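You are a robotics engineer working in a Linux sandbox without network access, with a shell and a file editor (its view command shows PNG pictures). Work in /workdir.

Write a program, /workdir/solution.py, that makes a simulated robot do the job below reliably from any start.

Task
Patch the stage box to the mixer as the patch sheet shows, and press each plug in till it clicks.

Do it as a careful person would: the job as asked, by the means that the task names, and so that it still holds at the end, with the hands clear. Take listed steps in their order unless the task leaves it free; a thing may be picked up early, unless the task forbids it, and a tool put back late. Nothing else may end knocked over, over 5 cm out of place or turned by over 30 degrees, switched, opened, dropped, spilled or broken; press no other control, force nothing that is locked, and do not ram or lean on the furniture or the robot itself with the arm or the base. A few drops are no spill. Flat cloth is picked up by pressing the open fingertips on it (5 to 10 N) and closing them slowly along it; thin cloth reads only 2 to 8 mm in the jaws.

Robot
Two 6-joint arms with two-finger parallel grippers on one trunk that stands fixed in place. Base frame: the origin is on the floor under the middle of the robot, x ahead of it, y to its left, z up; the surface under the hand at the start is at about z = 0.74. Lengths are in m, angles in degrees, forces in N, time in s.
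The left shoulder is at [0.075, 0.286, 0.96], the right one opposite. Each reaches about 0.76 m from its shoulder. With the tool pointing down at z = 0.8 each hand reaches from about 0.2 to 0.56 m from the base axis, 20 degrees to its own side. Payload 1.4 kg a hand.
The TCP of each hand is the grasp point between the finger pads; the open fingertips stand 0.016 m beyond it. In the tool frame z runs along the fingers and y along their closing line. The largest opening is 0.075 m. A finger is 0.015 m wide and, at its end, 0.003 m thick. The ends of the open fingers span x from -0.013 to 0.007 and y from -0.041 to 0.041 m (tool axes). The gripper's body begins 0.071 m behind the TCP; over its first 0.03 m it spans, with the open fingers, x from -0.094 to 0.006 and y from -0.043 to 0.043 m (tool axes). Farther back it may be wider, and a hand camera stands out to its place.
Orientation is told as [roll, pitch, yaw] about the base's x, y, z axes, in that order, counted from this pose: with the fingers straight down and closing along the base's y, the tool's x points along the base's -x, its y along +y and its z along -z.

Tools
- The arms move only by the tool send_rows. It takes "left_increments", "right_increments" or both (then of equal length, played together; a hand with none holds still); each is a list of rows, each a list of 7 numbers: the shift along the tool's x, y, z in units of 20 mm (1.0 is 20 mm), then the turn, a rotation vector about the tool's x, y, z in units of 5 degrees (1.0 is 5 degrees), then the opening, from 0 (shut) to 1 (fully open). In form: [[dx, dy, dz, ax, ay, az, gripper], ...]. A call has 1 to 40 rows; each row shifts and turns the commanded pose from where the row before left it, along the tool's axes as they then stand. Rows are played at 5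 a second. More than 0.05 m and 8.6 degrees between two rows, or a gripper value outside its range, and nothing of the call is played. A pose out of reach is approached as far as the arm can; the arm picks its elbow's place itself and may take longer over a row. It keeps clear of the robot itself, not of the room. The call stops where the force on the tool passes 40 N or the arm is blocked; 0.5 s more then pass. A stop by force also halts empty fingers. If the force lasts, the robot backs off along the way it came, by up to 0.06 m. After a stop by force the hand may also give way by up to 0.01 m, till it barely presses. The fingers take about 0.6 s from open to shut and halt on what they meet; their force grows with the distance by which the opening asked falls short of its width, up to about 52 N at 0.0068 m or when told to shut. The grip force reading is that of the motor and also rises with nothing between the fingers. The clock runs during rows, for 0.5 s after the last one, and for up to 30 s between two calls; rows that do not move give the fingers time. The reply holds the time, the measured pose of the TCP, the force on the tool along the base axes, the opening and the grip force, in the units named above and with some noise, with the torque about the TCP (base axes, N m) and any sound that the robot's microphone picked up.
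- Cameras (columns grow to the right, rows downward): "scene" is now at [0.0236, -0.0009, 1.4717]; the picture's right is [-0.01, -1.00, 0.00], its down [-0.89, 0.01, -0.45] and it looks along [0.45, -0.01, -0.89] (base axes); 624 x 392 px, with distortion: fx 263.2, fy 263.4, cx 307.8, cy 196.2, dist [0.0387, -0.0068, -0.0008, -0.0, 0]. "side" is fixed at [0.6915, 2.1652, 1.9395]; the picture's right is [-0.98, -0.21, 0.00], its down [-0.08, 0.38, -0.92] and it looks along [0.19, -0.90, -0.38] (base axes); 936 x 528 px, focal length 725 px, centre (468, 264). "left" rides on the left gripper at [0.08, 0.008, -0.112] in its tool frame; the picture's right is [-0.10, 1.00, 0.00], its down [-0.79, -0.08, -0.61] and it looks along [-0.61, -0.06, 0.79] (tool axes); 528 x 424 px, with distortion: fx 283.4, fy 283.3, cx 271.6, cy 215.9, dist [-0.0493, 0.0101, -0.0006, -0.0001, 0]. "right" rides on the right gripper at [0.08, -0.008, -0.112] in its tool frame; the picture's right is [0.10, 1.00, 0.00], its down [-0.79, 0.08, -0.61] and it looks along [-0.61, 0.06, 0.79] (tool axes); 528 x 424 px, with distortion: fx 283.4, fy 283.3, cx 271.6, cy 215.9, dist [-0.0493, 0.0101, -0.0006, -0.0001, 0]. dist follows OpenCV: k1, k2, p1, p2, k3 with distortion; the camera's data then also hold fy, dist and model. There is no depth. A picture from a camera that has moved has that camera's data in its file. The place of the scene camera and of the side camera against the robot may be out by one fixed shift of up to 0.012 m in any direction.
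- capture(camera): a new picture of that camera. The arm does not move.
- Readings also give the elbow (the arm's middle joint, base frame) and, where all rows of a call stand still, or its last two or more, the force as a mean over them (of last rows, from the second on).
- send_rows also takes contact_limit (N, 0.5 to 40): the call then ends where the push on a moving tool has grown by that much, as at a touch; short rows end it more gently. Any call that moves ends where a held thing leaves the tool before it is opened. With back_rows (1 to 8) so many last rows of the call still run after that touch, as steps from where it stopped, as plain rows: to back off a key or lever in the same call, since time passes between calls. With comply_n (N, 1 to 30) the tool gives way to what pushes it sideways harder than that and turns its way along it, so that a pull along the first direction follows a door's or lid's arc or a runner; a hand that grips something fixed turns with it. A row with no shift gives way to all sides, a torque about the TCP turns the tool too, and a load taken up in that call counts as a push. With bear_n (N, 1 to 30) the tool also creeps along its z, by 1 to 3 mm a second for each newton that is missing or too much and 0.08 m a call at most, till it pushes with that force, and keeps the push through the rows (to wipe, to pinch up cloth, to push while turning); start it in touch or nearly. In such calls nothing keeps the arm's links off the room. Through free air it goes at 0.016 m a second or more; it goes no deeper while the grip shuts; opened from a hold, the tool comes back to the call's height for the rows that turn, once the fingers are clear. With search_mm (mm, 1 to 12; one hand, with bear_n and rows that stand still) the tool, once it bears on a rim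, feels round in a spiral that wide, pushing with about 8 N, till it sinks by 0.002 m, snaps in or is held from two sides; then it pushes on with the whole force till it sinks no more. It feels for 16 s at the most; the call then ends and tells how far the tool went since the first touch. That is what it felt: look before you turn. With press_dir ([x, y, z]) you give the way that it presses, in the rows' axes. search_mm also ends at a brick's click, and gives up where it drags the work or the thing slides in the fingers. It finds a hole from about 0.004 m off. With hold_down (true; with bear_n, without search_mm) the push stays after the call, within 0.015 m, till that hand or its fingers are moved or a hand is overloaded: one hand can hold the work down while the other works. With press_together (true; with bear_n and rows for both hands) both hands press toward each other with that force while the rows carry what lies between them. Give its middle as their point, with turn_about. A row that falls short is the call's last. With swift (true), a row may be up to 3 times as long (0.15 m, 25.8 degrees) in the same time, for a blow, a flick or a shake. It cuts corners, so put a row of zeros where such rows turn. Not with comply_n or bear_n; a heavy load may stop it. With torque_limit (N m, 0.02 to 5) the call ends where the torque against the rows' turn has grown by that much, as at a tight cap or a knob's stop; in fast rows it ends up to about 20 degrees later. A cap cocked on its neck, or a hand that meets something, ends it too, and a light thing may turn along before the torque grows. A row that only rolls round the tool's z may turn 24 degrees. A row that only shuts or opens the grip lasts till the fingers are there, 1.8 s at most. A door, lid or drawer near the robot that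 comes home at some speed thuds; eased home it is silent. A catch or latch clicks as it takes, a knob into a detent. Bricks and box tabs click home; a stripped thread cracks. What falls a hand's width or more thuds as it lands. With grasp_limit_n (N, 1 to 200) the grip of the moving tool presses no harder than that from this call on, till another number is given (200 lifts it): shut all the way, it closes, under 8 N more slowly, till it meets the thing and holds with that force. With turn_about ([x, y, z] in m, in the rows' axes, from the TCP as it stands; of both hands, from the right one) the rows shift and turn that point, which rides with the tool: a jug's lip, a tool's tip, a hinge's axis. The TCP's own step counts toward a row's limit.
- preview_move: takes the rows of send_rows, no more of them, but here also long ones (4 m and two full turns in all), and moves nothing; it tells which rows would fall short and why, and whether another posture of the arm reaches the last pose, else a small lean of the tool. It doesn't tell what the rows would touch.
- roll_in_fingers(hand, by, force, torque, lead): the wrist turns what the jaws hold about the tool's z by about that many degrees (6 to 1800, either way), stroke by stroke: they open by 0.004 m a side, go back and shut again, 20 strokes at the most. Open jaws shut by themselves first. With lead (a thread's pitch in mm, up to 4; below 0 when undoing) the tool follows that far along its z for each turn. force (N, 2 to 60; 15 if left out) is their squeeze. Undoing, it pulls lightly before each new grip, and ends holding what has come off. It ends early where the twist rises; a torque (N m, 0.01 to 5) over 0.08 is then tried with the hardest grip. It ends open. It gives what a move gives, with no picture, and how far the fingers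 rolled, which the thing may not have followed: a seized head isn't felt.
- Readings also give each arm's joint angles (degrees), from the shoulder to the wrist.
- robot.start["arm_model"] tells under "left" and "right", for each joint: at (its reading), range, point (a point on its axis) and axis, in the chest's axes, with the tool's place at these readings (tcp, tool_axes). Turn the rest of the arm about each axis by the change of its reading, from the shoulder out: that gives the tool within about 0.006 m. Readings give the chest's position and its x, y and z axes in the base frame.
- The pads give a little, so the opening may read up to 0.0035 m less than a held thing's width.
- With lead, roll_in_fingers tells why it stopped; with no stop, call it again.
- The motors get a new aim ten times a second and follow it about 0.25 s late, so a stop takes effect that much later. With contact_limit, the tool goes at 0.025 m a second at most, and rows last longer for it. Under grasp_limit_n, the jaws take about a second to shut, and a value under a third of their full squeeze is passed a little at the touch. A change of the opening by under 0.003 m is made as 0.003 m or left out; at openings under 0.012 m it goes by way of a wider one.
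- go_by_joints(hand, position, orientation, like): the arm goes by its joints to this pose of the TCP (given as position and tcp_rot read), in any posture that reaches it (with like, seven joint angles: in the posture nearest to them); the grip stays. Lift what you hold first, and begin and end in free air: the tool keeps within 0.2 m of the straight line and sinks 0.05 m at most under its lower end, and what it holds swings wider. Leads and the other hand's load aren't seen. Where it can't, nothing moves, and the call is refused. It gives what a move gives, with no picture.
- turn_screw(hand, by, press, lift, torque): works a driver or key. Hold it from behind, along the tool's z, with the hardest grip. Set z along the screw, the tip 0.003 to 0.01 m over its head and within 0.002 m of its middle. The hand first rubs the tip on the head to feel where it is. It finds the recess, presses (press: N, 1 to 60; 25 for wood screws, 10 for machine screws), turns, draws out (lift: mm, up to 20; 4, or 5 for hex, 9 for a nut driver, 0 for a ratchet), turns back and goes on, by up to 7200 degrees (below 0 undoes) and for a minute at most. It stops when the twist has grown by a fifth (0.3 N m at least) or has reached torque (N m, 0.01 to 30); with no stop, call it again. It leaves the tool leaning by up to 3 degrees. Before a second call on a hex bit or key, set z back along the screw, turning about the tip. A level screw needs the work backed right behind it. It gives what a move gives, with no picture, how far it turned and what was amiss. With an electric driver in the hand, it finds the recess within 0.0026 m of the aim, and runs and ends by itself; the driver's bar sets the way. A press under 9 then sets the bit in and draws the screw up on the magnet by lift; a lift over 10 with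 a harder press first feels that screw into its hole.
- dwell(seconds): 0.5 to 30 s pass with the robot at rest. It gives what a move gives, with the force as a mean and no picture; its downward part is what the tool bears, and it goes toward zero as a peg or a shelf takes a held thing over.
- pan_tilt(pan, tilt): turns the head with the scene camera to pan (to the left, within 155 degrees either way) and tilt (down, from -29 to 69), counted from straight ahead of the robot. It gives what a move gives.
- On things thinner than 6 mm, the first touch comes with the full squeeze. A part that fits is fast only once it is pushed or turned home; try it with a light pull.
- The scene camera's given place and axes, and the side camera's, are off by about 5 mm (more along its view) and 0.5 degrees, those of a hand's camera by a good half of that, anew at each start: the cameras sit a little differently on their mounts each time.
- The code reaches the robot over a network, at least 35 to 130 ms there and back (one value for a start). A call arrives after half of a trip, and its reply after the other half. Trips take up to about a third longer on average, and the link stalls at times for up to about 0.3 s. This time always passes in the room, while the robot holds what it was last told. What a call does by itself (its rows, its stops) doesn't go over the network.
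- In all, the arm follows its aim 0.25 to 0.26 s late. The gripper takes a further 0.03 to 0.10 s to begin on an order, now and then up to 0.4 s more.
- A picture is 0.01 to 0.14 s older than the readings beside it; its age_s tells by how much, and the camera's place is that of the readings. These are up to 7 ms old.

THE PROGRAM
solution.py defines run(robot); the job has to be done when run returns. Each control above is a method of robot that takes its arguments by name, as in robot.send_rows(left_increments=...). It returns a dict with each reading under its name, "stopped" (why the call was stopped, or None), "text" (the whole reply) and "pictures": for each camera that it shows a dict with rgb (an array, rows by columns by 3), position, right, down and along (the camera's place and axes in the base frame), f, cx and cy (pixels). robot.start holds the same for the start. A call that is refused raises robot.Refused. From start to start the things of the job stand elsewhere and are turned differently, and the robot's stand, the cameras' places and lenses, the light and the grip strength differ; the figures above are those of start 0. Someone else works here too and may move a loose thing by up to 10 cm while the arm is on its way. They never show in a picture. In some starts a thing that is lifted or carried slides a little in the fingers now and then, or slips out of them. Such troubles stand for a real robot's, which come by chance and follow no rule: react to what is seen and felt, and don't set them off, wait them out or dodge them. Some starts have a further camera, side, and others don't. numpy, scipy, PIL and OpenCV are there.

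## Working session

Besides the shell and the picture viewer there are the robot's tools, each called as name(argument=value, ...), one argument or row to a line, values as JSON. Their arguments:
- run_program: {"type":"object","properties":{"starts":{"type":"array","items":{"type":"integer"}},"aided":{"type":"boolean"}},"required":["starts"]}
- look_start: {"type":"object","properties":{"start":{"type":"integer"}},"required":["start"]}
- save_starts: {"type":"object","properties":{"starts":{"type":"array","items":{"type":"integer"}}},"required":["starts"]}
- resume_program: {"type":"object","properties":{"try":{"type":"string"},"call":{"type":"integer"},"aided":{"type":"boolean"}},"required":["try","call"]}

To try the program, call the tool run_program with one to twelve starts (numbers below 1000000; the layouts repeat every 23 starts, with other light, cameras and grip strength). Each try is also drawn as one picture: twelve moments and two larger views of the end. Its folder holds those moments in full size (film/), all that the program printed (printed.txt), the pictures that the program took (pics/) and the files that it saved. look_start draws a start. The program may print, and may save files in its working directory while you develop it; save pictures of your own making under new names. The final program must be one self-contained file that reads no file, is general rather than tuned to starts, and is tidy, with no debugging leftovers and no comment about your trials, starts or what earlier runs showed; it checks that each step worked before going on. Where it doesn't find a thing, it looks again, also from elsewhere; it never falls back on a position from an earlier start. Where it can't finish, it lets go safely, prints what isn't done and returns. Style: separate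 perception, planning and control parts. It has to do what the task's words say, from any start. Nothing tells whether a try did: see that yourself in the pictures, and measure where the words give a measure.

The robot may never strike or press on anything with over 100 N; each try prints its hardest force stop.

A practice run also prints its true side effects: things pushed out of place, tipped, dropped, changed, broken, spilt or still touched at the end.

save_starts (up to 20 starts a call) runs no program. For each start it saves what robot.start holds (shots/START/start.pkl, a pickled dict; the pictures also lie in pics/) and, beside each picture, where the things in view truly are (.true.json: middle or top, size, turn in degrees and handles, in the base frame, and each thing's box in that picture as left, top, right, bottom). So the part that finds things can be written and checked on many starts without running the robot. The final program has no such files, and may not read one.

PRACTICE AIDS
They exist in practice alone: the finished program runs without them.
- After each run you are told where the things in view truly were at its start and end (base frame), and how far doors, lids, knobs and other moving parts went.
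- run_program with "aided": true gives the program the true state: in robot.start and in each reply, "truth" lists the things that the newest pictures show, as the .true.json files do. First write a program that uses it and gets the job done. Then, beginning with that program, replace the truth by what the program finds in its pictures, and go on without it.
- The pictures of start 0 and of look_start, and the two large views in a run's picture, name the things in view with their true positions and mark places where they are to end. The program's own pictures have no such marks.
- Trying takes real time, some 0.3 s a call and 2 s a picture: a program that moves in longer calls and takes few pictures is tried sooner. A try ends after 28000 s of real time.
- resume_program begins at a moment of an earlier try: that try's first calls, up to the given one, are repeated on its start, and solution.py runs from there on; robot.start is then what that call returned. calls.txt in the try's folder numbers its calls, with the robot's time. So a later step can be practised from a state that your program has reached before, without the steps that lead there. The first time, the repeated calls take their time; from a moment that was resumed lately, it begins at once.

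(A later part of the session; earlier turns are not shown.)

```bash
cd /workdir; ls; ls src dev; cat build.py; wc -l src/*; cat src/00_head* src/10_* src/12_*
```

```text
build.py
dev
kin.py
lib.py
mont.py
pics
runs
shots
solution.py
src
start0
t1.py
t10.py
t11.py
t12.py
t13.py
t14.py
t15.py
t16.py
t17.py
t18.py
t2.py
t3.py
t4.py
t5.py
t6.py
t7.py
t8.py
t9.py
tab.py
v
dev:
ba.pkl
base0.py
draw.py
ik.py
pan.py
plugba.pkl
plugitems.pkl
plugitems0.pkl
util.py
views.pkl

src:
00_head.py
10_geometry.py
12_gripper.py
20_picture.py
30_panels.py
35_plugs.py
50_calibration.py
60_space.py
65_grasps.py
import glob,sys
parts=[open(f).read() for f in sorted(glob.glob('/workdir/src/*.py'))]
src=''.join(parts).rstrip()+'\n'
open('/workdir/lib.py','w').write(src)
extra=''.join('\n\n'+open(f).read() for f in sys.argv[1:] if f!='-')
if len(sys.argv)>1: open('/workdir/solution.py','w').write(src+extra)
   26 src/00_head.py
  137 src/10_geometry.py
   55 src/12_gripper.py
  241 src/20_picture.py
  115 src/30_panels.py
  206 src/35_plugs.py
   84 src/50_calibration.py
  169 src/60_space.py
  209 src/65_grasps.py
 1242 total
"""Patches the stage box to the mixer as the patch sheet shows.

The arms calibrate themselves on the two panels and the sheet is read. Each plug is then picked off the table,
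passed from hand to hand until one hand holds its rear end the right way round, lined up over its socket by that
hand's camera and pressed home. Lengths are in metres and angles in radians, unless a name says otherwise.
"""
from copy import copy
from functools import lru_cache

import cv2
import numpy as np
from scipy.spatial import ConvexHull
from scipy.spatial.transform import Rotation

HANDS = ("left", "right")
OTHER = {"left": "right", "right": "left"}
SIDE = {"left": 1, "right": -1}
MM = 0.001
DEG = np.pi / 180
X, Y, Z = np.eye(3)


class Trouble(Exception):
    """A step did not work out."""


# ======================================================================================================================
# Geometry and kinematics
# ======================================================================================================================

def unit(v):
    return v / np.maximum(np.linalg.norm(v, axis=-1, keepdims=True), 1e-12)


def turn(vector):
    """Rotation matrices of rotation vectors."""
    vector = np.asarray(vector, float)
    return Rotation.from_rotvec(vector.reshape(-1, 3)).as_matrix().reshape(vector.shape[:-1] + (3, 3))


def turn_about(axis, angle):
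    return turn(np.asarray(angle, float)[..., None] * axis)


def frame(rotation=np.eye(3), position=(0, 0, 0)):
    """Poses as 4 x 4 matrices."""
    rotation, position = np.asarray(rotation, float), np.asarray(position, float)
    pose = np.zeros(np.broadcast_shapes(rotation.shape[:-2], position.shape[:-1]) + (4, 4))
    pose[..., :3, :3], pose[..., :3, 3], pose[..., 3, 3] = rotation, position, 1
    return pose


def shift(x=0.0, y=0.0, z=0.0):
    return frame(position=(x, y, z))


def inverse(pose):
    back = np.swapaxes(pose[..., :3, :3], -1, -2)
    return frame(back, -(back @ pose[..., :3, 3:])[..., 0])


def apply(pose, points):
    """Points (n x 3) or one point, carried by a pose or by each of many poses."""
    points = np.asarray(points, float)
    if points.ndim == 1:
        return pose[..., :3, :3] @ points + pose[..., :3, 3]
    return points @ np.swapaxes(pose[..., :3, :3], -1, -2) + pose[..., None, :3, 3]


def step_pose(step):
    """The pose of a shift and a rotation vector."""
    step = np.asarray(step, float)
    return frame(turn(step[..., 3:6]), step[..., :3])


def step_between(a, b):
    """Shift and rotation vector that lead from pose a to pose b, in a's axes."""
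    d = inverse(a) @ b
    vector = Rotation.from_matrix(d[..., :3, :3].reshape(-1, 3, 3)).as_rotvec()
    return np.concatenate([d[..., :3, 3], vector.reshape(d.shape[:-2] + (3,))], -1)


def separation(a, b):
    """Distance and angle between poses."""
    step = step_between(a, b)
    return np.linalg.norm(step[..., :3], axis=-1), np.linalg.norm(step[..., 3:], axis=-1)


def straight_path(a, b, count):
    """Poses evenly spaced from a (left out) to b."""
    share = np.arange(1, count + 1)[:, None] / count
    step = step_between(a, b)
    return a @ step_pose(share * step)


def facing(direction):
    """A rotation whose z axis is the given direction."""
    across = unit(np.cross(direction, X if abs(direction[0]) < 0.8 else Y))
    return np.c_[np.cross(across, direction), across, direction]


def tool_rotation(roll=0.0, pitch=0.0, yaw=0.0):
    """The tool's axes for an orientation as the robot tells it, in degrees."""
    return Rotation.from_euler("xyz", [roll, pitch, yaw], degrees=True).as_matrix() @ np.diag([-1.0, 1, -1])


JOINT_LOW = np.array([-148, -88, 2, -88, 2, -118]) * DEG
JOINT_HIGH = np.array([173, 118, 175, 88, 178, 118]) * DEG
SHOULDER_OUT, UPPER_ARM, FOREARM, ELBOW_RISE, WRIST_LINK = 0.02, 0.264, 0.245, 0.06, 0.074
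TCP_FROM_WRIST = np.array([0.044, 0, 0.166])


def arm_base(hand):
    return np.array([0.06, 0.3 * SIDE[hand], 0.96])


def arm_links(hand, joints):
    """Tool pose and the points shoulder, elbow, forearm's root, forearm's end and wrist, for joint angles (... x 6)."""
    side = SIDE[hand]
    q = np.moveaxis(np.asarray(joints, float), -1, 0)
    swing = turn_about(Z, -side * q[0])
    upper = swing @ turn_about(Y, q[1])
    fore = upper @ turn_about(Y, q[2] - np.pi / 2)
    link = fore @ turn_about(Y, q[3])
    rotation = link @ turn_about(Z, side * (q[4] - np.pi / 2)) @ turn_about(X, -side * q[5]) @ turn(Y * np.pi / 2)
    shoulder = arm_base(hand) + SHOULDER_OUT * swing[..., 0]
    elbow = shoulder + UPPER_ARM * upper[..., 2]
    root = elbow + ELBOW_RISE * fore[..., 2]
    end = root + FOREARM * fore[..., 0]
    wrist = end + WRIST_LINK * link[..., 0]
    return frame(rotation, wrist + rotation @ TCP_FROM_WRIST), np.stack([shoulder, elbow, root, end, wrist], -2)


def forward(hand, joints):
    return arm_links(hand, joints)[0]


def solve_joints(hand, pose):
    """Joint angles for tool poses, and the margin (as an angle) to the nearest joint limit or to the stretched arm."""
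    side = SIDE[hand]
    wrist = pose[..., :3, 3] - pose[..., :3, :3] @ TCP_FROM_WRIST - arm_base(hand)
    swing = np.arctan2(wrist[..., 1], wrist[..., 0])
    cos, sin = np.cos(swing)[..., None], np.sin(swing)[..., None]
    out = cos * pose[..., 0, :3] + sin * pose[..., 1, :3]
    across = cos * pose[..., 1, :3] - sin * pose[..., 0, :3]
    up = pose[..., 2, :3]
    dip = np.arctan2(-up[..., 2], out[..., 2])
    dip = np.where(dip < -2, dip + 2 * np.pi, dip)
    normal = np.sin(dip)[..., None] * out + np.cos(dip)[..., None] * up
    roll = np.arctan2(normal[..., 1], -normal[..., 0])
    reach = np.hypot(wrist[..., 0], wrist[..., 1]) - WRIST_LINK * np.cos(dip) - SHOULDER_OUT
    rise = wrist[..., 2] + WRIST_LINK * np.sin(dip)
    fore, span = np.hypot(FOREARM, ELBOW_RISE), np.maximum(np.hypot(reach, rise), 1e-6)
    inner = np.arccos(np.clip((UPPER_ARM ** 2 + fore ** 2 - span ** 2) / (2 * UPPER_ARM * fore), -1, 1))
    lift = np.arccos(np.clip((UPPER_ARM ** 2 + span ** 2 - fore ** 2) / (2 * UPPER_ARM * span), -1, 1))
    shoulder = np.pi / 2 - np.arctan2(rise, reach) - lift
    elbow = np.pi - inner + np.arctan2(ELBOW_RISE, FOREARM)
    joints = np.stack([-side * swing, shoulder, elbow, dip - shoulder - elbow + np.pi / 2,
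                       np.pi / 2 + side * np.arcsin(np.clip(across[..., 2], -1, 1)), -side * roll], -1)
    margin = np.minimum(joints - JOINT_LOW, JOINT_HIGH - joints).min(-1)
    return joints, np.minimum(margin, (UPPER_ARM + fore - span) * (0.5 * DEG / MM))


class Solid:
    """A convex solid: its bounding planes, and points on its edges."""

    def __init__(self, corners, spacing=0.02):
        corners = np.asarray(corners, float)
        hull = ConvexHull(corners)
        self.planes = np.unique(hull.equations.round(5), axis=0)
        touching = np.abs(corners @ self.planes[:, :3].T + self.planes[:, 3]) < 1e-4
        lines = [(a, b) for i, a in enumerate(corners) for j, b in enumerate(corners[:i])
                 if (touching[i] & touching[j]).sum() >= 2]
        self.points = np.vstack([corners] + [np.linspace(a, b, 2 + int(np.linalg.norm(b - a) / spacing))[1:-1]
                                             for a, b in lines])

    def gap(self, points):
        """A lower bound on the distance of points from the solid, negative inside."""
        return (points @ self.planes[:, :3].T + self.planes[:, 3]).max(-1)

    def blocks(self, eye, points, margin):
        """Whether the solid, grown by a margin, lies between the eye and each point."""
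        start = self.planes[:, :3] @ eye + self.planes[:, 3] - margin
        rate = (points - eye) @ self.planes[:, :3].T
        crossing = -start / np.where(np.abs(rate) < 1e-9, 1e-9, rate)
        enter = np.maximum(np.where(rate < 0, crossing, 0).max(-1), 0)
        return enter < np.minimum(np.where(rate >= 0, crossing, 1).min(-1), 1)


def box_corners(x, y, z):
    return np.array([(a, b, c) for a in x for b in y for c in z], float)


FULL_OPENING = 75 * MM
FINGERTIP = 16 * MM
CAMERA_MOUNT = {"left": step_pose([0.08018, 0.00765, -0.11135, -0.49633, -0.54757, 1.60148]),
                "right": step_pose([0.08079, -0.00806, -0.11138, -0.53319, -0.48375, 1.41534])}
FINGER_SECTIONS = [((-4, 7), (0, 2.5), (16,)), ((-29, 7), (0.5, 7.5), (-12,)), ((-61, 7), (2, 22), (-47,)),
                   ((-86, 7), (3, 24), (-66,))]


@lru_cache(maxsize=None)
def gripper_solids(hand, millimetres):
    """Fingers, body and camera of a gripper in its tool frame, for an opening in whole millimetres."""
    sections = [box_corners(*section) + millimetres / 2 * Y for section in FINGER_SECTIONS]
    parts = [np.vstack(part) * (1, side, 1) for side in (-1, 1) for part in (sections[:2], sections[1:])]
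    parts += [box_corners((-94, 7), (-50, 50), (-86, -64)), box_corners((-80, -8), (-36, 36), (-160, -86))]
    solids = [Solid(part * MM, 0.012 if k in (0, 2) else 0.02) for k, part in enumerate(parts)]
    camera = apply(CAMERA_MOUNT[hand], box_corners((-14, 14), (-14, 14), (-26, 2)) * MM)
    stalk = box_corners((-10, 80), (-5, 5), (-128, -116)) * MM + 8 * MM * SIDE[hand] * Y
    return solids + [Solid(stalk), Solid(camera)]


def gripper_gap(hand, opening, points):
    """How far points, given in the tool frame, are from the gripper."""
    return np.min([solid.gap(points) for solid in gripper_solids(hand, round(opening / MM))], 0)
```

```bash
cd /workdir; cat src/20_* src/30_*
```

```text
# ======================================================================================================================
# Perception: pictures and edge fitting
# ======================================================================================================================

GRAY = np.ones(3) / 3
HUES = {"red": (-20, 12), "orange": (12, 35), "yellow": (35, 75), "green": (85, 165), "blue": (195, 250)}
COLOUR_MIXES = {"red": (1.2, -0.8, -0.4), "orange": (1.1, -0.2, -0.9), "yellow": (0.6, 0.6, -1.2),
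                "green": (-1, 2, -1), "blue": (-1.1, -0.5, 1.6)}


class Picture:
    """One camera picture. `pose` is the camera's, and `grippers` lists hand, tool pose and opening of each hand."""

    def __init__(self, data):
        self.rgb = np.asarray(data["rgb"])[..., :3]
        self.height, self.width = self.rgb.shape[:2]
        self.focal = np.array([data["f"], data.get("fy", data["f"])], float)
        self.centre = np.array([data["cx"], data["cy"]], float)
        self.distortion = np.array(data.get("dist", np.zeros(5)), float)
        u, _, v = np.linalg.svd(np.c_[data["right"], data["down"], data["along"]])
        self.pose = frame(u @ v, data["position"])
        self.grippers = []
        light = (self.rgb.astype(np.float32) / 255) ** 2.2
        self.light = cv2.GaussianBlur(light / self._white(light), (0, 0), 0.6)
        self.tones = np.minimum(self.light, 1.2) ** 0.45
        self._shades = {}

    @staticmethod
    def _white(light):
        """The colour of white. Most of any view is grey or white, so the median hue of what is not burnt out tells it."""
        pixels = light[::4, ::4].reshape(-1, 3)
        top = pixels.max(1)
        usable = pixels[(top > 0.02) & (top < 0.93)]
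        if len(usable) < 50:
            return np.ones(3, np.float32)
        cast = np.median(usable / usable.mean(1, keepdims=True), 0)
        return (cast * max(np.percentile(top / cast.max(), 90), 0.2)).astype(np.float32)

    def shade(self, colour):
        """An image of how far each pixel has a lead's colour, with its brightest and its darkest channel."""
        if colour not in self._shades:
            hue, saturation, value = cv2.split(cv2.cvtColor(self.tones, cv2.COLOR_RGB2HSV))
            low, high = HUES[colour]
            inside = ((hue - low) % 360 < high - low) * np.clip((saturation - 0.28) / 0.2, 0, 1)
            self._shades[colour] = np.dstack([inside * np.clip((value - 0.1) / 0.08, 0, 1), value, self.tones.min(2)])
        return self._shades[colour]

    def shows(self, points, margin=1.0 * MM):
        """Which points are in view and not behind a gripper."""
        seen = self.inside(self.project(points), 3)
        for hand, tool, opening in self.grippers:
            back = inverse(tool)
            eye, local = apply(back, self.pose[:3, 3]), apply(back, points)
            for solid in gripper_solids(hand, round(opening / MM)):
                if solid.gap(eye) > 15 * MM:
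                    seen &= ~solid.blocks(eye, local, margin)
        return seen

    def project(self, points):
        """Pixels of points of the base frame; far outside the picture for those not in front of the lens."""
        local = (points - self.pose[:3, 3]) @ self.pose[:3, :3]
        depth = np.maximum(local[..., 2], 1e-6)
        x, y = np.clip(local[..., 0] / depth, -2, 2), np.clip(local[..., 1] / depth, -2, 2)
        k1, k2, p1, p2, k3 = self.distortion
        r2 = x * x + y * y
        gain = 1 + r2 * (k1 + r2 * (k2 + r2 * k3))
        pixels = np.stack([x * gain + 2 * p1 * x * y + p2 * (r2 + 2 * x * x),
                           y * gain + p1 * (r2 + 2 * y * y) + 2 * p2 * x * y], -1) * self.focal + self.centre
        return np.where(((local[..., 2] > 0.01) & (r2 < 2.5))[..., None], pixels, -1000.0)

    def rays(self, pixels):
        """Unit directions in the base frame through pixels (n x 2)."""
        matrix = np.array([[self.focal[0], 0, self.centre[0]], [0, self.focal[1], self.centre[1]], [0, 0, 1]])
        flat = cv2.undistortPoints(np.asarray(pixels, float).reshape(-1, 1, 2), matrix, self.distortion)[:, 0]
        return unit(np.c_[flat, np.ones(len(flat))]) @ self.pose[:3, :3].T

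    def on_level(self, pixels, height):
        """Where the rays through pixels meet a level plane."""
        rays, eye = self.rays(pixels), self.pose[:3, 3]
        return eye + rays * ((height - eye[2]) / np.minimum(rays[:, 2], -1e-3))[:, None]

    def inside(self, pixels, margin=1):
        return ((pixels[..., 0] >= margin) & (pixels[..., 0] <= self.width - 1 - margin)
                & (pixels[..., 1] >= margin) & (pixels[..., 1] <= self.height - 1 - margin))

    def sample(self, pixels, image=None, method=cv2.INTER_LINEAR):
        image = self.light if image is None else image
        flat = pixels.reshape(-1, 2).astype(np.float32)
        width = min(len(flat), 4096)
        padded = np.resize(flat, (-(-len(flat) // width), width, 2))
        values = cv2.remap(image, padded, None, method).reshape((-1,) + image.shape[2:])
        return values[:len(flat)].reshape(pixels.shape[:-1] + image.shape[2:])

    def flatten(self, pose, x_range, y_range, pitch, image=None):
        """The plane z = 0 of a pose as an image, x upward and y to the left, and the mask of what is in view."""
        x = np.arange(x_range[1], x_range[0], -pitch) - pitch / 2
        y = np.arange(y_range[1], y_range[0], -pitch) - pitch / 2
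        pixels = self.project(pose[:3, 3] + x[:, None, None] * pose[:3, 0] + y[None, :, None] * pose[:3, 1])
        return self.sample(pixels, image), self.inside(pixels)


class Edges:
    """Points on the edges of a model: their tangent, the way to the brighter side, the colour mix in which that side
    is brighter, a weight, and whether either side may be the brighter one."""

    def __init__(self):
        self.parts = []

    def add(self, points, tangent, brighter, mix=GRAY, weight=1.0, either=False):
        points = np.atleast_2d(points)
        columns = [np.broadcast_to(np.asarray(c, float), points.shape) for c in (points, tangent, brighter, mix)]
        self.parts.append(np.hstack(columns + [np.broadcast_to([weight, either], (len(points), 2))]))

    def add_line(self, a, b, spacing, brighter, **more):
        a, b = np.asarray(a, float), np.asarray(b, float)
        count = max(1, round(np.linalg.norm(b - a) / spacing))
        self.add(a + ((np.arange(count) + 0.5) / count)[:, None] * (b - a), unit(b - a), brighter, **more)

    def add_rectangle(self, middle, along, across, spacing, bright=True, **more):
        """A rectangle of half sides `along` and `across`, brighter or darker than its surroundings."""
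        for out, side in ((along, across), (-along, across), (across, along), (-across, along)):
            short = side - 1.0 * MM * unit(side)
            self.add_line(middle + out - short, middle + out + short, spacing, unit(out) * (-1 if bright else 1), **more)

    def add_circle(self, middle, radius, count, bright=True, **more):
        out = ring(np.arange(count) * 2 * np.pi / count)
        self.add(middle + radius * out, np.cross(Z, out), -out if bright else out, **more)

    def table(self):
        return np.vstack(self.parts)


def ring(angles):
    return np.stack([np.cos(angles), np.sin(angles), np.zeros_like(angles)], -1)


def find_edges(picture, pose, edges, reach):
    """Looks for each model edge along its normal in the picture.

    Returns the normals, how far along them (in pixels) the edges were found, and weights (0: not found).
    """
    points = apply(pose, edges[:, :3])
    pixels = picture.project(points)
    tangent = unit(picture.project(points + 1e-4 * edges[:, 3:6] @ pose[:3, :3].T) - pixels)
    normal = np.c_[tangent[:, 1], -tangent[:, 0]]
    brighter = picture.project(points + 1e-4 * edges[:, 6:9] @ pose[:3, :3].T) - pixels
    normal *= np.where((brighter * normal).sum(1) < 0, -1, 1)[:, None]
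    offsets = np.arange(-reach - 1.5, reach + 1.51, 0.5)
    line = pixels[:, None] + offsets[:, None] * normal[:, None]
    light = sum(picture.sample(line + k * tangent[:, None], method=cv2.INTER_CUBIC) for k in (-0.7, 0.7)) / 2
    profile = (light * edges[:, None, 9:12]).sum(-1)
    slope, offsets = profile[:, 2:] - profile[:, :-2], offsets[1:-1]
    slope = np.where(edges[:, 13:14] > 0, np.abs(slope), slope)
    contrast = slope / np.sqrt(np.maximum(light.max(-1)[:, 1:-1], 0) + 0.02)
    peak = (slope[:, 1:-1] >= slope[:, :-2]) & (slope[:, 1:-1] > slope[:, 2:])
    merit = peak * np.minimum(contrast[:, 1:-1], 0.25) * np.exp(-(offsets[1:-1] / reach) ** 2)
    rows, best = np.arange(len(edges)), merit.argmax(1) + 1
    before, at, after = (slope[rows, best + k] for k in (-1, 0, 1))
    found = offsets[best] + 0.25 * (before - after) / np.minimum(before - 2 * at + after, -1e-9)
    weight = np.clip((contrast[rows, best] - 0.02) / 0.08, 0, 1) * (merit.max(1) > 0)
    return normal, found, weight * edges[:, 12] * picture.inside(pixels, reach + 2)


class Fit:
    """A fitted pose, its information matrix (for a shift and a turn in its own axes), and how many of the model's
    edges in view were found."""

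    def __init__(self, pose, information, count, expected):
        self.pose, self.information, self.count = pose, information, count
        self.share = count / max(expected, 1)
        self.merit = count - 0.6 * (expected - count)

    def covariance(self):
        return np.linalg.inv(self.information + np.diag([1.0] * 3 + [0.1] * 3))


def fit_pose(picture, model, pose, stiffness, reaches, prior=None):
    """Fits the pose of a model to its edges in a picture.

    `model(pose)` gives the edges to look for. The pose is drawn toward `prior` (else toward where it starts) with the
    information matrix `stiffness`. Bright areas spread a little in a picture, which is fitted too.
    """
    prior = pose if prior is None else prior
    usual_spread = spread = 0.1
    for reach in reaches:
        edges = model(pose)
        if len(edges) < 12:
            return Fit(pose, np.zeros((6, 6)), 0.0, 0.0)
        normal, found, weight = find_edges(picture, pose, edges, reach)
        target = picture.project(apply(pose, edges[:, :3])) + found[:, None] * normal
        signed = 1.0 * (edges[:, 13] == 0)
        for _ in range(3):
            points = apply(pose, edges[:, :3])
            pixels = picture.project(points + 1e-5 * np.r_[np.zeros((1, 3)), pose[:3, :3].T][:, None])
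            error = ((pixels[0] - target) * normal).sum(1) - spread * signed
            slope = ((pixels[1:] - pixels[0]) * normal).sum(2).T / 1e-5
            jacobian = np.c_[slope, np.cross(edges[:, :3], slope), -signed]
            trust = weight / (1 + (error / (0.15 + 0.15 * reach)) ** 2) / 0.4 ** 2
            data = jacobian.T @ (jacobian * trust[:, None]) + np.diag([0] * 6 + [0.15 ** -2])
            pull = jacobian.T @ (error * trust) + np.r_[stiffness @ step_between(prior, pose),
                                                        (spread - usual_spread) * 0.15 ** -2]
            step = -np.linalg.solve(data + np.pad(stiffness, (0, 1)), pull)
            pose, spread = pose @ step_pose(step[:6]), spread + step[6]
    matched = edges[(weight > 0.2 * edges[:, 12]) & (np.abs(error) < 0.9), 12].sum()
    return Fit(pose, data[:6, :6] - np.outer(data[6, :6], data[6, :6]) / data[6, 6], matched, edges[:, 12].sum())


def springs(shifts, turns, about=np.eye(4)):
    """Information matrix of a pose known to within these shifts and turns along the axes of `about`, a frame given in
    the pose's own frame."""
    back = about[:3, :3].T
    carry = np.zeros((6, 6))
    carry[:3, :3] = carry[3:, 3:] = back
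    carry[:3, 3:] = back @ np.cross(np.eye(3), about[:3, 3]).T
    spreads = np.r_[np.broadcast_to(shifts, 3), np.broadcast_to(turns, 3)]
    return carry.T @ np.diag(spreads ** -2.0) @ carry


def finger_edges():
    """The outline of the fully open fingers as the hand's own camera sees it."""
    edges = Edges()
    for side in (-1, 1):
        end, tip, kink, shoulder, back, root = (np.array([
            (7, 1, 14.5), (7, 2.5, 16), (7, 7.5, -12.3), (7, 21.8, -46.5), (-18.6, 0, -1), (-45, 1.8, -30.4)
        ]) * MM + FULL_OPENING / 2 * Y) * (1, side, 1)
        edges.add(end, Y, Z, weight=3)
        for a, b, outward in ((tip, kink, 1), (kink, shoulder, 1), (back, root, -1)):
            edges.add_line(a + 0.1 * (b - a), b - 0.1 * (b - a), 3 * MM, outward * side * Y)
    return edges.table()


def fit_mount(hand, pictures):
    """Fits the camera's pose on its gripper to the open fingers, in the mean of some pictures."""
    mean = copy(pictures[0])
    mean.light, mean.pose = np.mean([picture.light for picture in pictures], 0), CAMERA_MOUNT[hand]
    edges, stiffness = finger_edges(), springs(5 * MM, 0.25 * DEG, mean.pose)
    starts = mean.pose @ frame(position=box_corners(*[(-4 * MM, 4 * MM)] * 3)) @ inverse(mean.pose)
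    return max((fit_pose(mean, lambda _: edges, start, stiffness, (12, 8, 5, 3, 2, 2), np.eye(4)) for start in starts),
               key=lambda fit: fit.count)


# ======================================================================================================================
# Perception: the mixer and the stage box
# ======================================================================================================================
# A panel's frame lies in its top, in the middle of its row of sockets: z up, the white marks toward -x.

PANELS = ("mixer", "stage box")
SOCKET_NAMES = {"mixer": "123456", "stage box": "ABCDEF"}
SOCKET_PITCH = 44 * MM
SOCKET_Y = (2.5 - np.arange(6)) * SOCKET_PITCH
PANEL_HEIGHT, PANEL_HALF_WIDTH, FLANGE_HEIGHT = 52 * MM, 142 * MM, 0.9 * MM
PANEL_X = {"mixer": (-155 * MM, 25 * MM), "stage box": (-58 * MM, 25 * MM)}
NOMINAL_TABLE = 0.74


def panel_edges(name):
    edges = Edges()
    for y in SOCKET_Y:
        edges.add_rectangle(np.array([-12.85 * MM, y, 1.6 * MM]), 2.25 * MM * X, 2.5 * MM * Y, 1.5 * MM)
        if name == "mixer":
            edges.add_rectangle(np.array([-29.8 * MM, y, 0]), 8.5 * MM * X, 15 * MM * Y, 3 * MM)
            edges.add_circle(np.array([-51.8 * MM, y, 9.2 * MM]), 5.1 * MM, 10, mix=(1, -0.5, -0.5), weight=0.7)
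            edges.add_circle(np.array([-76.8 * MM, y, 9.2 * MM]), 5.1 * MM, 10, mix=(-1, 0, 1), weight=0.7)
        else:
            for side in (-1, 1):
                corner = np.array([0, y + side * 13.6 * MM, FLANGE_HEIGHT])
                edges.add_line(corner - 13 * MM * X, corner + 13 * MM * X, 4 * MM, side * Y, mix=(-2, 0, 2), weight=0.7)
    if name == "stage box":
        edges.add_rectangle(np.array([-36.8 * MM, 0, 0]), 17 * MM * X, 138 * MM * Y, 4 * MM, mix=(0.7, 0.3, 0))
        edges.add_line((25 * MM, -0.135, 0), (25 * MM, 0.135, 0), 8 * MM, X, mix=(1, 0, 0), weight=0.3)
    return edges.table()


PANEL_EDGES = {name: panel_edges(name) for name in PANELS}


def panel_sketch(name, pitch):
    """A rough drawing of the far part of a panel's top, from x = 22 mm toward the robot."""
    scale = 4
    sketch = np.zeros((scale * (112 if name == "mixer" else 80), scale * 284, 3), np.float32)
    sketch[:] = (0.27, 0.27, 0.29) if name == "mixer" else (0.2, 0.35, 0.65)

    def patch(x, y, length, width, colour):
        corners = [(round(scale * (142 - y + k * width / 2)), round(scale * (22 - x + k * length / 2))) for k in (-1, 1)]
        cv2.rectangle(sketch, *corners, colour, -1)

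    if name == "stage box":
        patch(-37, 0, 34, 276, (0.9,) * 3)
    for y in SOCKET_Y / MM:
        patch(0, y, 31, 27, (0.2,) * 3)
        patch(0, y, 16, 16, (0.05,) * 3)
        patch(-13, y, 5, 5, (0.9,) * 3)
        if name == "mixer":
            patch(-30, y, 17, 30, (0.9,) * 3)
            patch(-30, y, 11, 8, (0.55,) * 3)
        else:
            patch(-31, y, 13, 10, (0.6,) * 3)
            patch(-47, y, 7, 22, (0.7,) * 3)
    return cv2.resize(sketch, None, fx=MM / scale / pitch, fy=MM / scale / pitch, interpolation=cv2.INTER_AREA)


def panel_candidates(picture, name, height, count=4):
    """Poses at which a panel's sketch matches the picture best."""
    pitch, x_range, y_range = 2.5 * MM, (-0.3, 0.27), (-0.45, 0.45)

    def detail(image):
        both = np.dstack([image.min(2), image[..., 2] - image[..., 0]])
        return both - cv2.GaussianBlur(both, (0, 0), 5)

    sketch = detail(panel_sketch(name, pitch))
    found = []
    for yaw in np.arange(-16, 17, 4) * DEG:
        for rise in (-0.012, 0, 0.012):
            plane = frame(turn(yaw * Z), (0.45, -0.05, height + rise))
            flat, seen = picture.flatten(plane, x_range, y_range, pitch, picture.tones)
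            seen = cv2.erode(seen.astype(np.uint8), np.ones((7, 7), np.uint8))
            match = cv2.matchTemplate(detail(flat) * seen[..., None], sketch, cv2.TM_CCORR)
            for _ in range(2):
                _, value, _, (column, row) = cv2.minMaxLoc(match)
                cv2.circle(match, (column, row), 8, 0, -1)
                found.append((value, plane @ shift(x_range[1] - row * pitch - 22 * MM,
                                                   y_range[1] - column * pitch - PANEL_HALF_WIDTH)))
    best = []
    for _, pose in sorted(found, key=lambda item: -item[0]):
        if all(np.linalg.norm(pose[:2, 3] - other[:2, 3]) > 0.02 for other in best):
            best.append(pose)
    return best[:count]


def fit_panel(picture, name, pose, shift_spread, turn_spread):
    """Fits a panel near a pose that is known to within the given spreads."""
    edges = PANEL_EDGES[name]
    reaches = (9, 6, 4, 3, 2, 2) if shift_spread > 3 * MM else (5, 3, 2, 2)
    return fit_pose(picture, lambda at: edges[picture.shows(apply(at, edges[:, :3]), 2 * MM)], pose,
                    springs(shift_spread, turn_spread), reaches)


def find_panel(picture, name, height):
    """Finds a panel anywhere in a picture, or None where it cannot be told from one that is a socket farther along."""
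    def best(poses, spread):
        return max((fit_panel(picture, name, pose, spread, 4 * DEG) for pose in poses), key=lambda fit: fit.merit)

    fit = best(panel_candidates(picture, name, height), 0.02)
    for _ in range(3):
        rival = best([fit.pose @ shift(y=k * SOCKET_PITCH) for k in (-2, -1, 1, 2)], 3 * MM)
        if rival.merit < fit.merit - 8:
            return fit if fit.share > 0.6 and fit.count > 80 else None
        fit = max(fit, rival, key=lambda fit: fit.merit)
    return None


def socket_pose(panel, index):
    """The pose of a plug that is home in a socket."""
    return panel @ shift(0, SOCKET_Y[index], FLANGE_HEIGHT)
```

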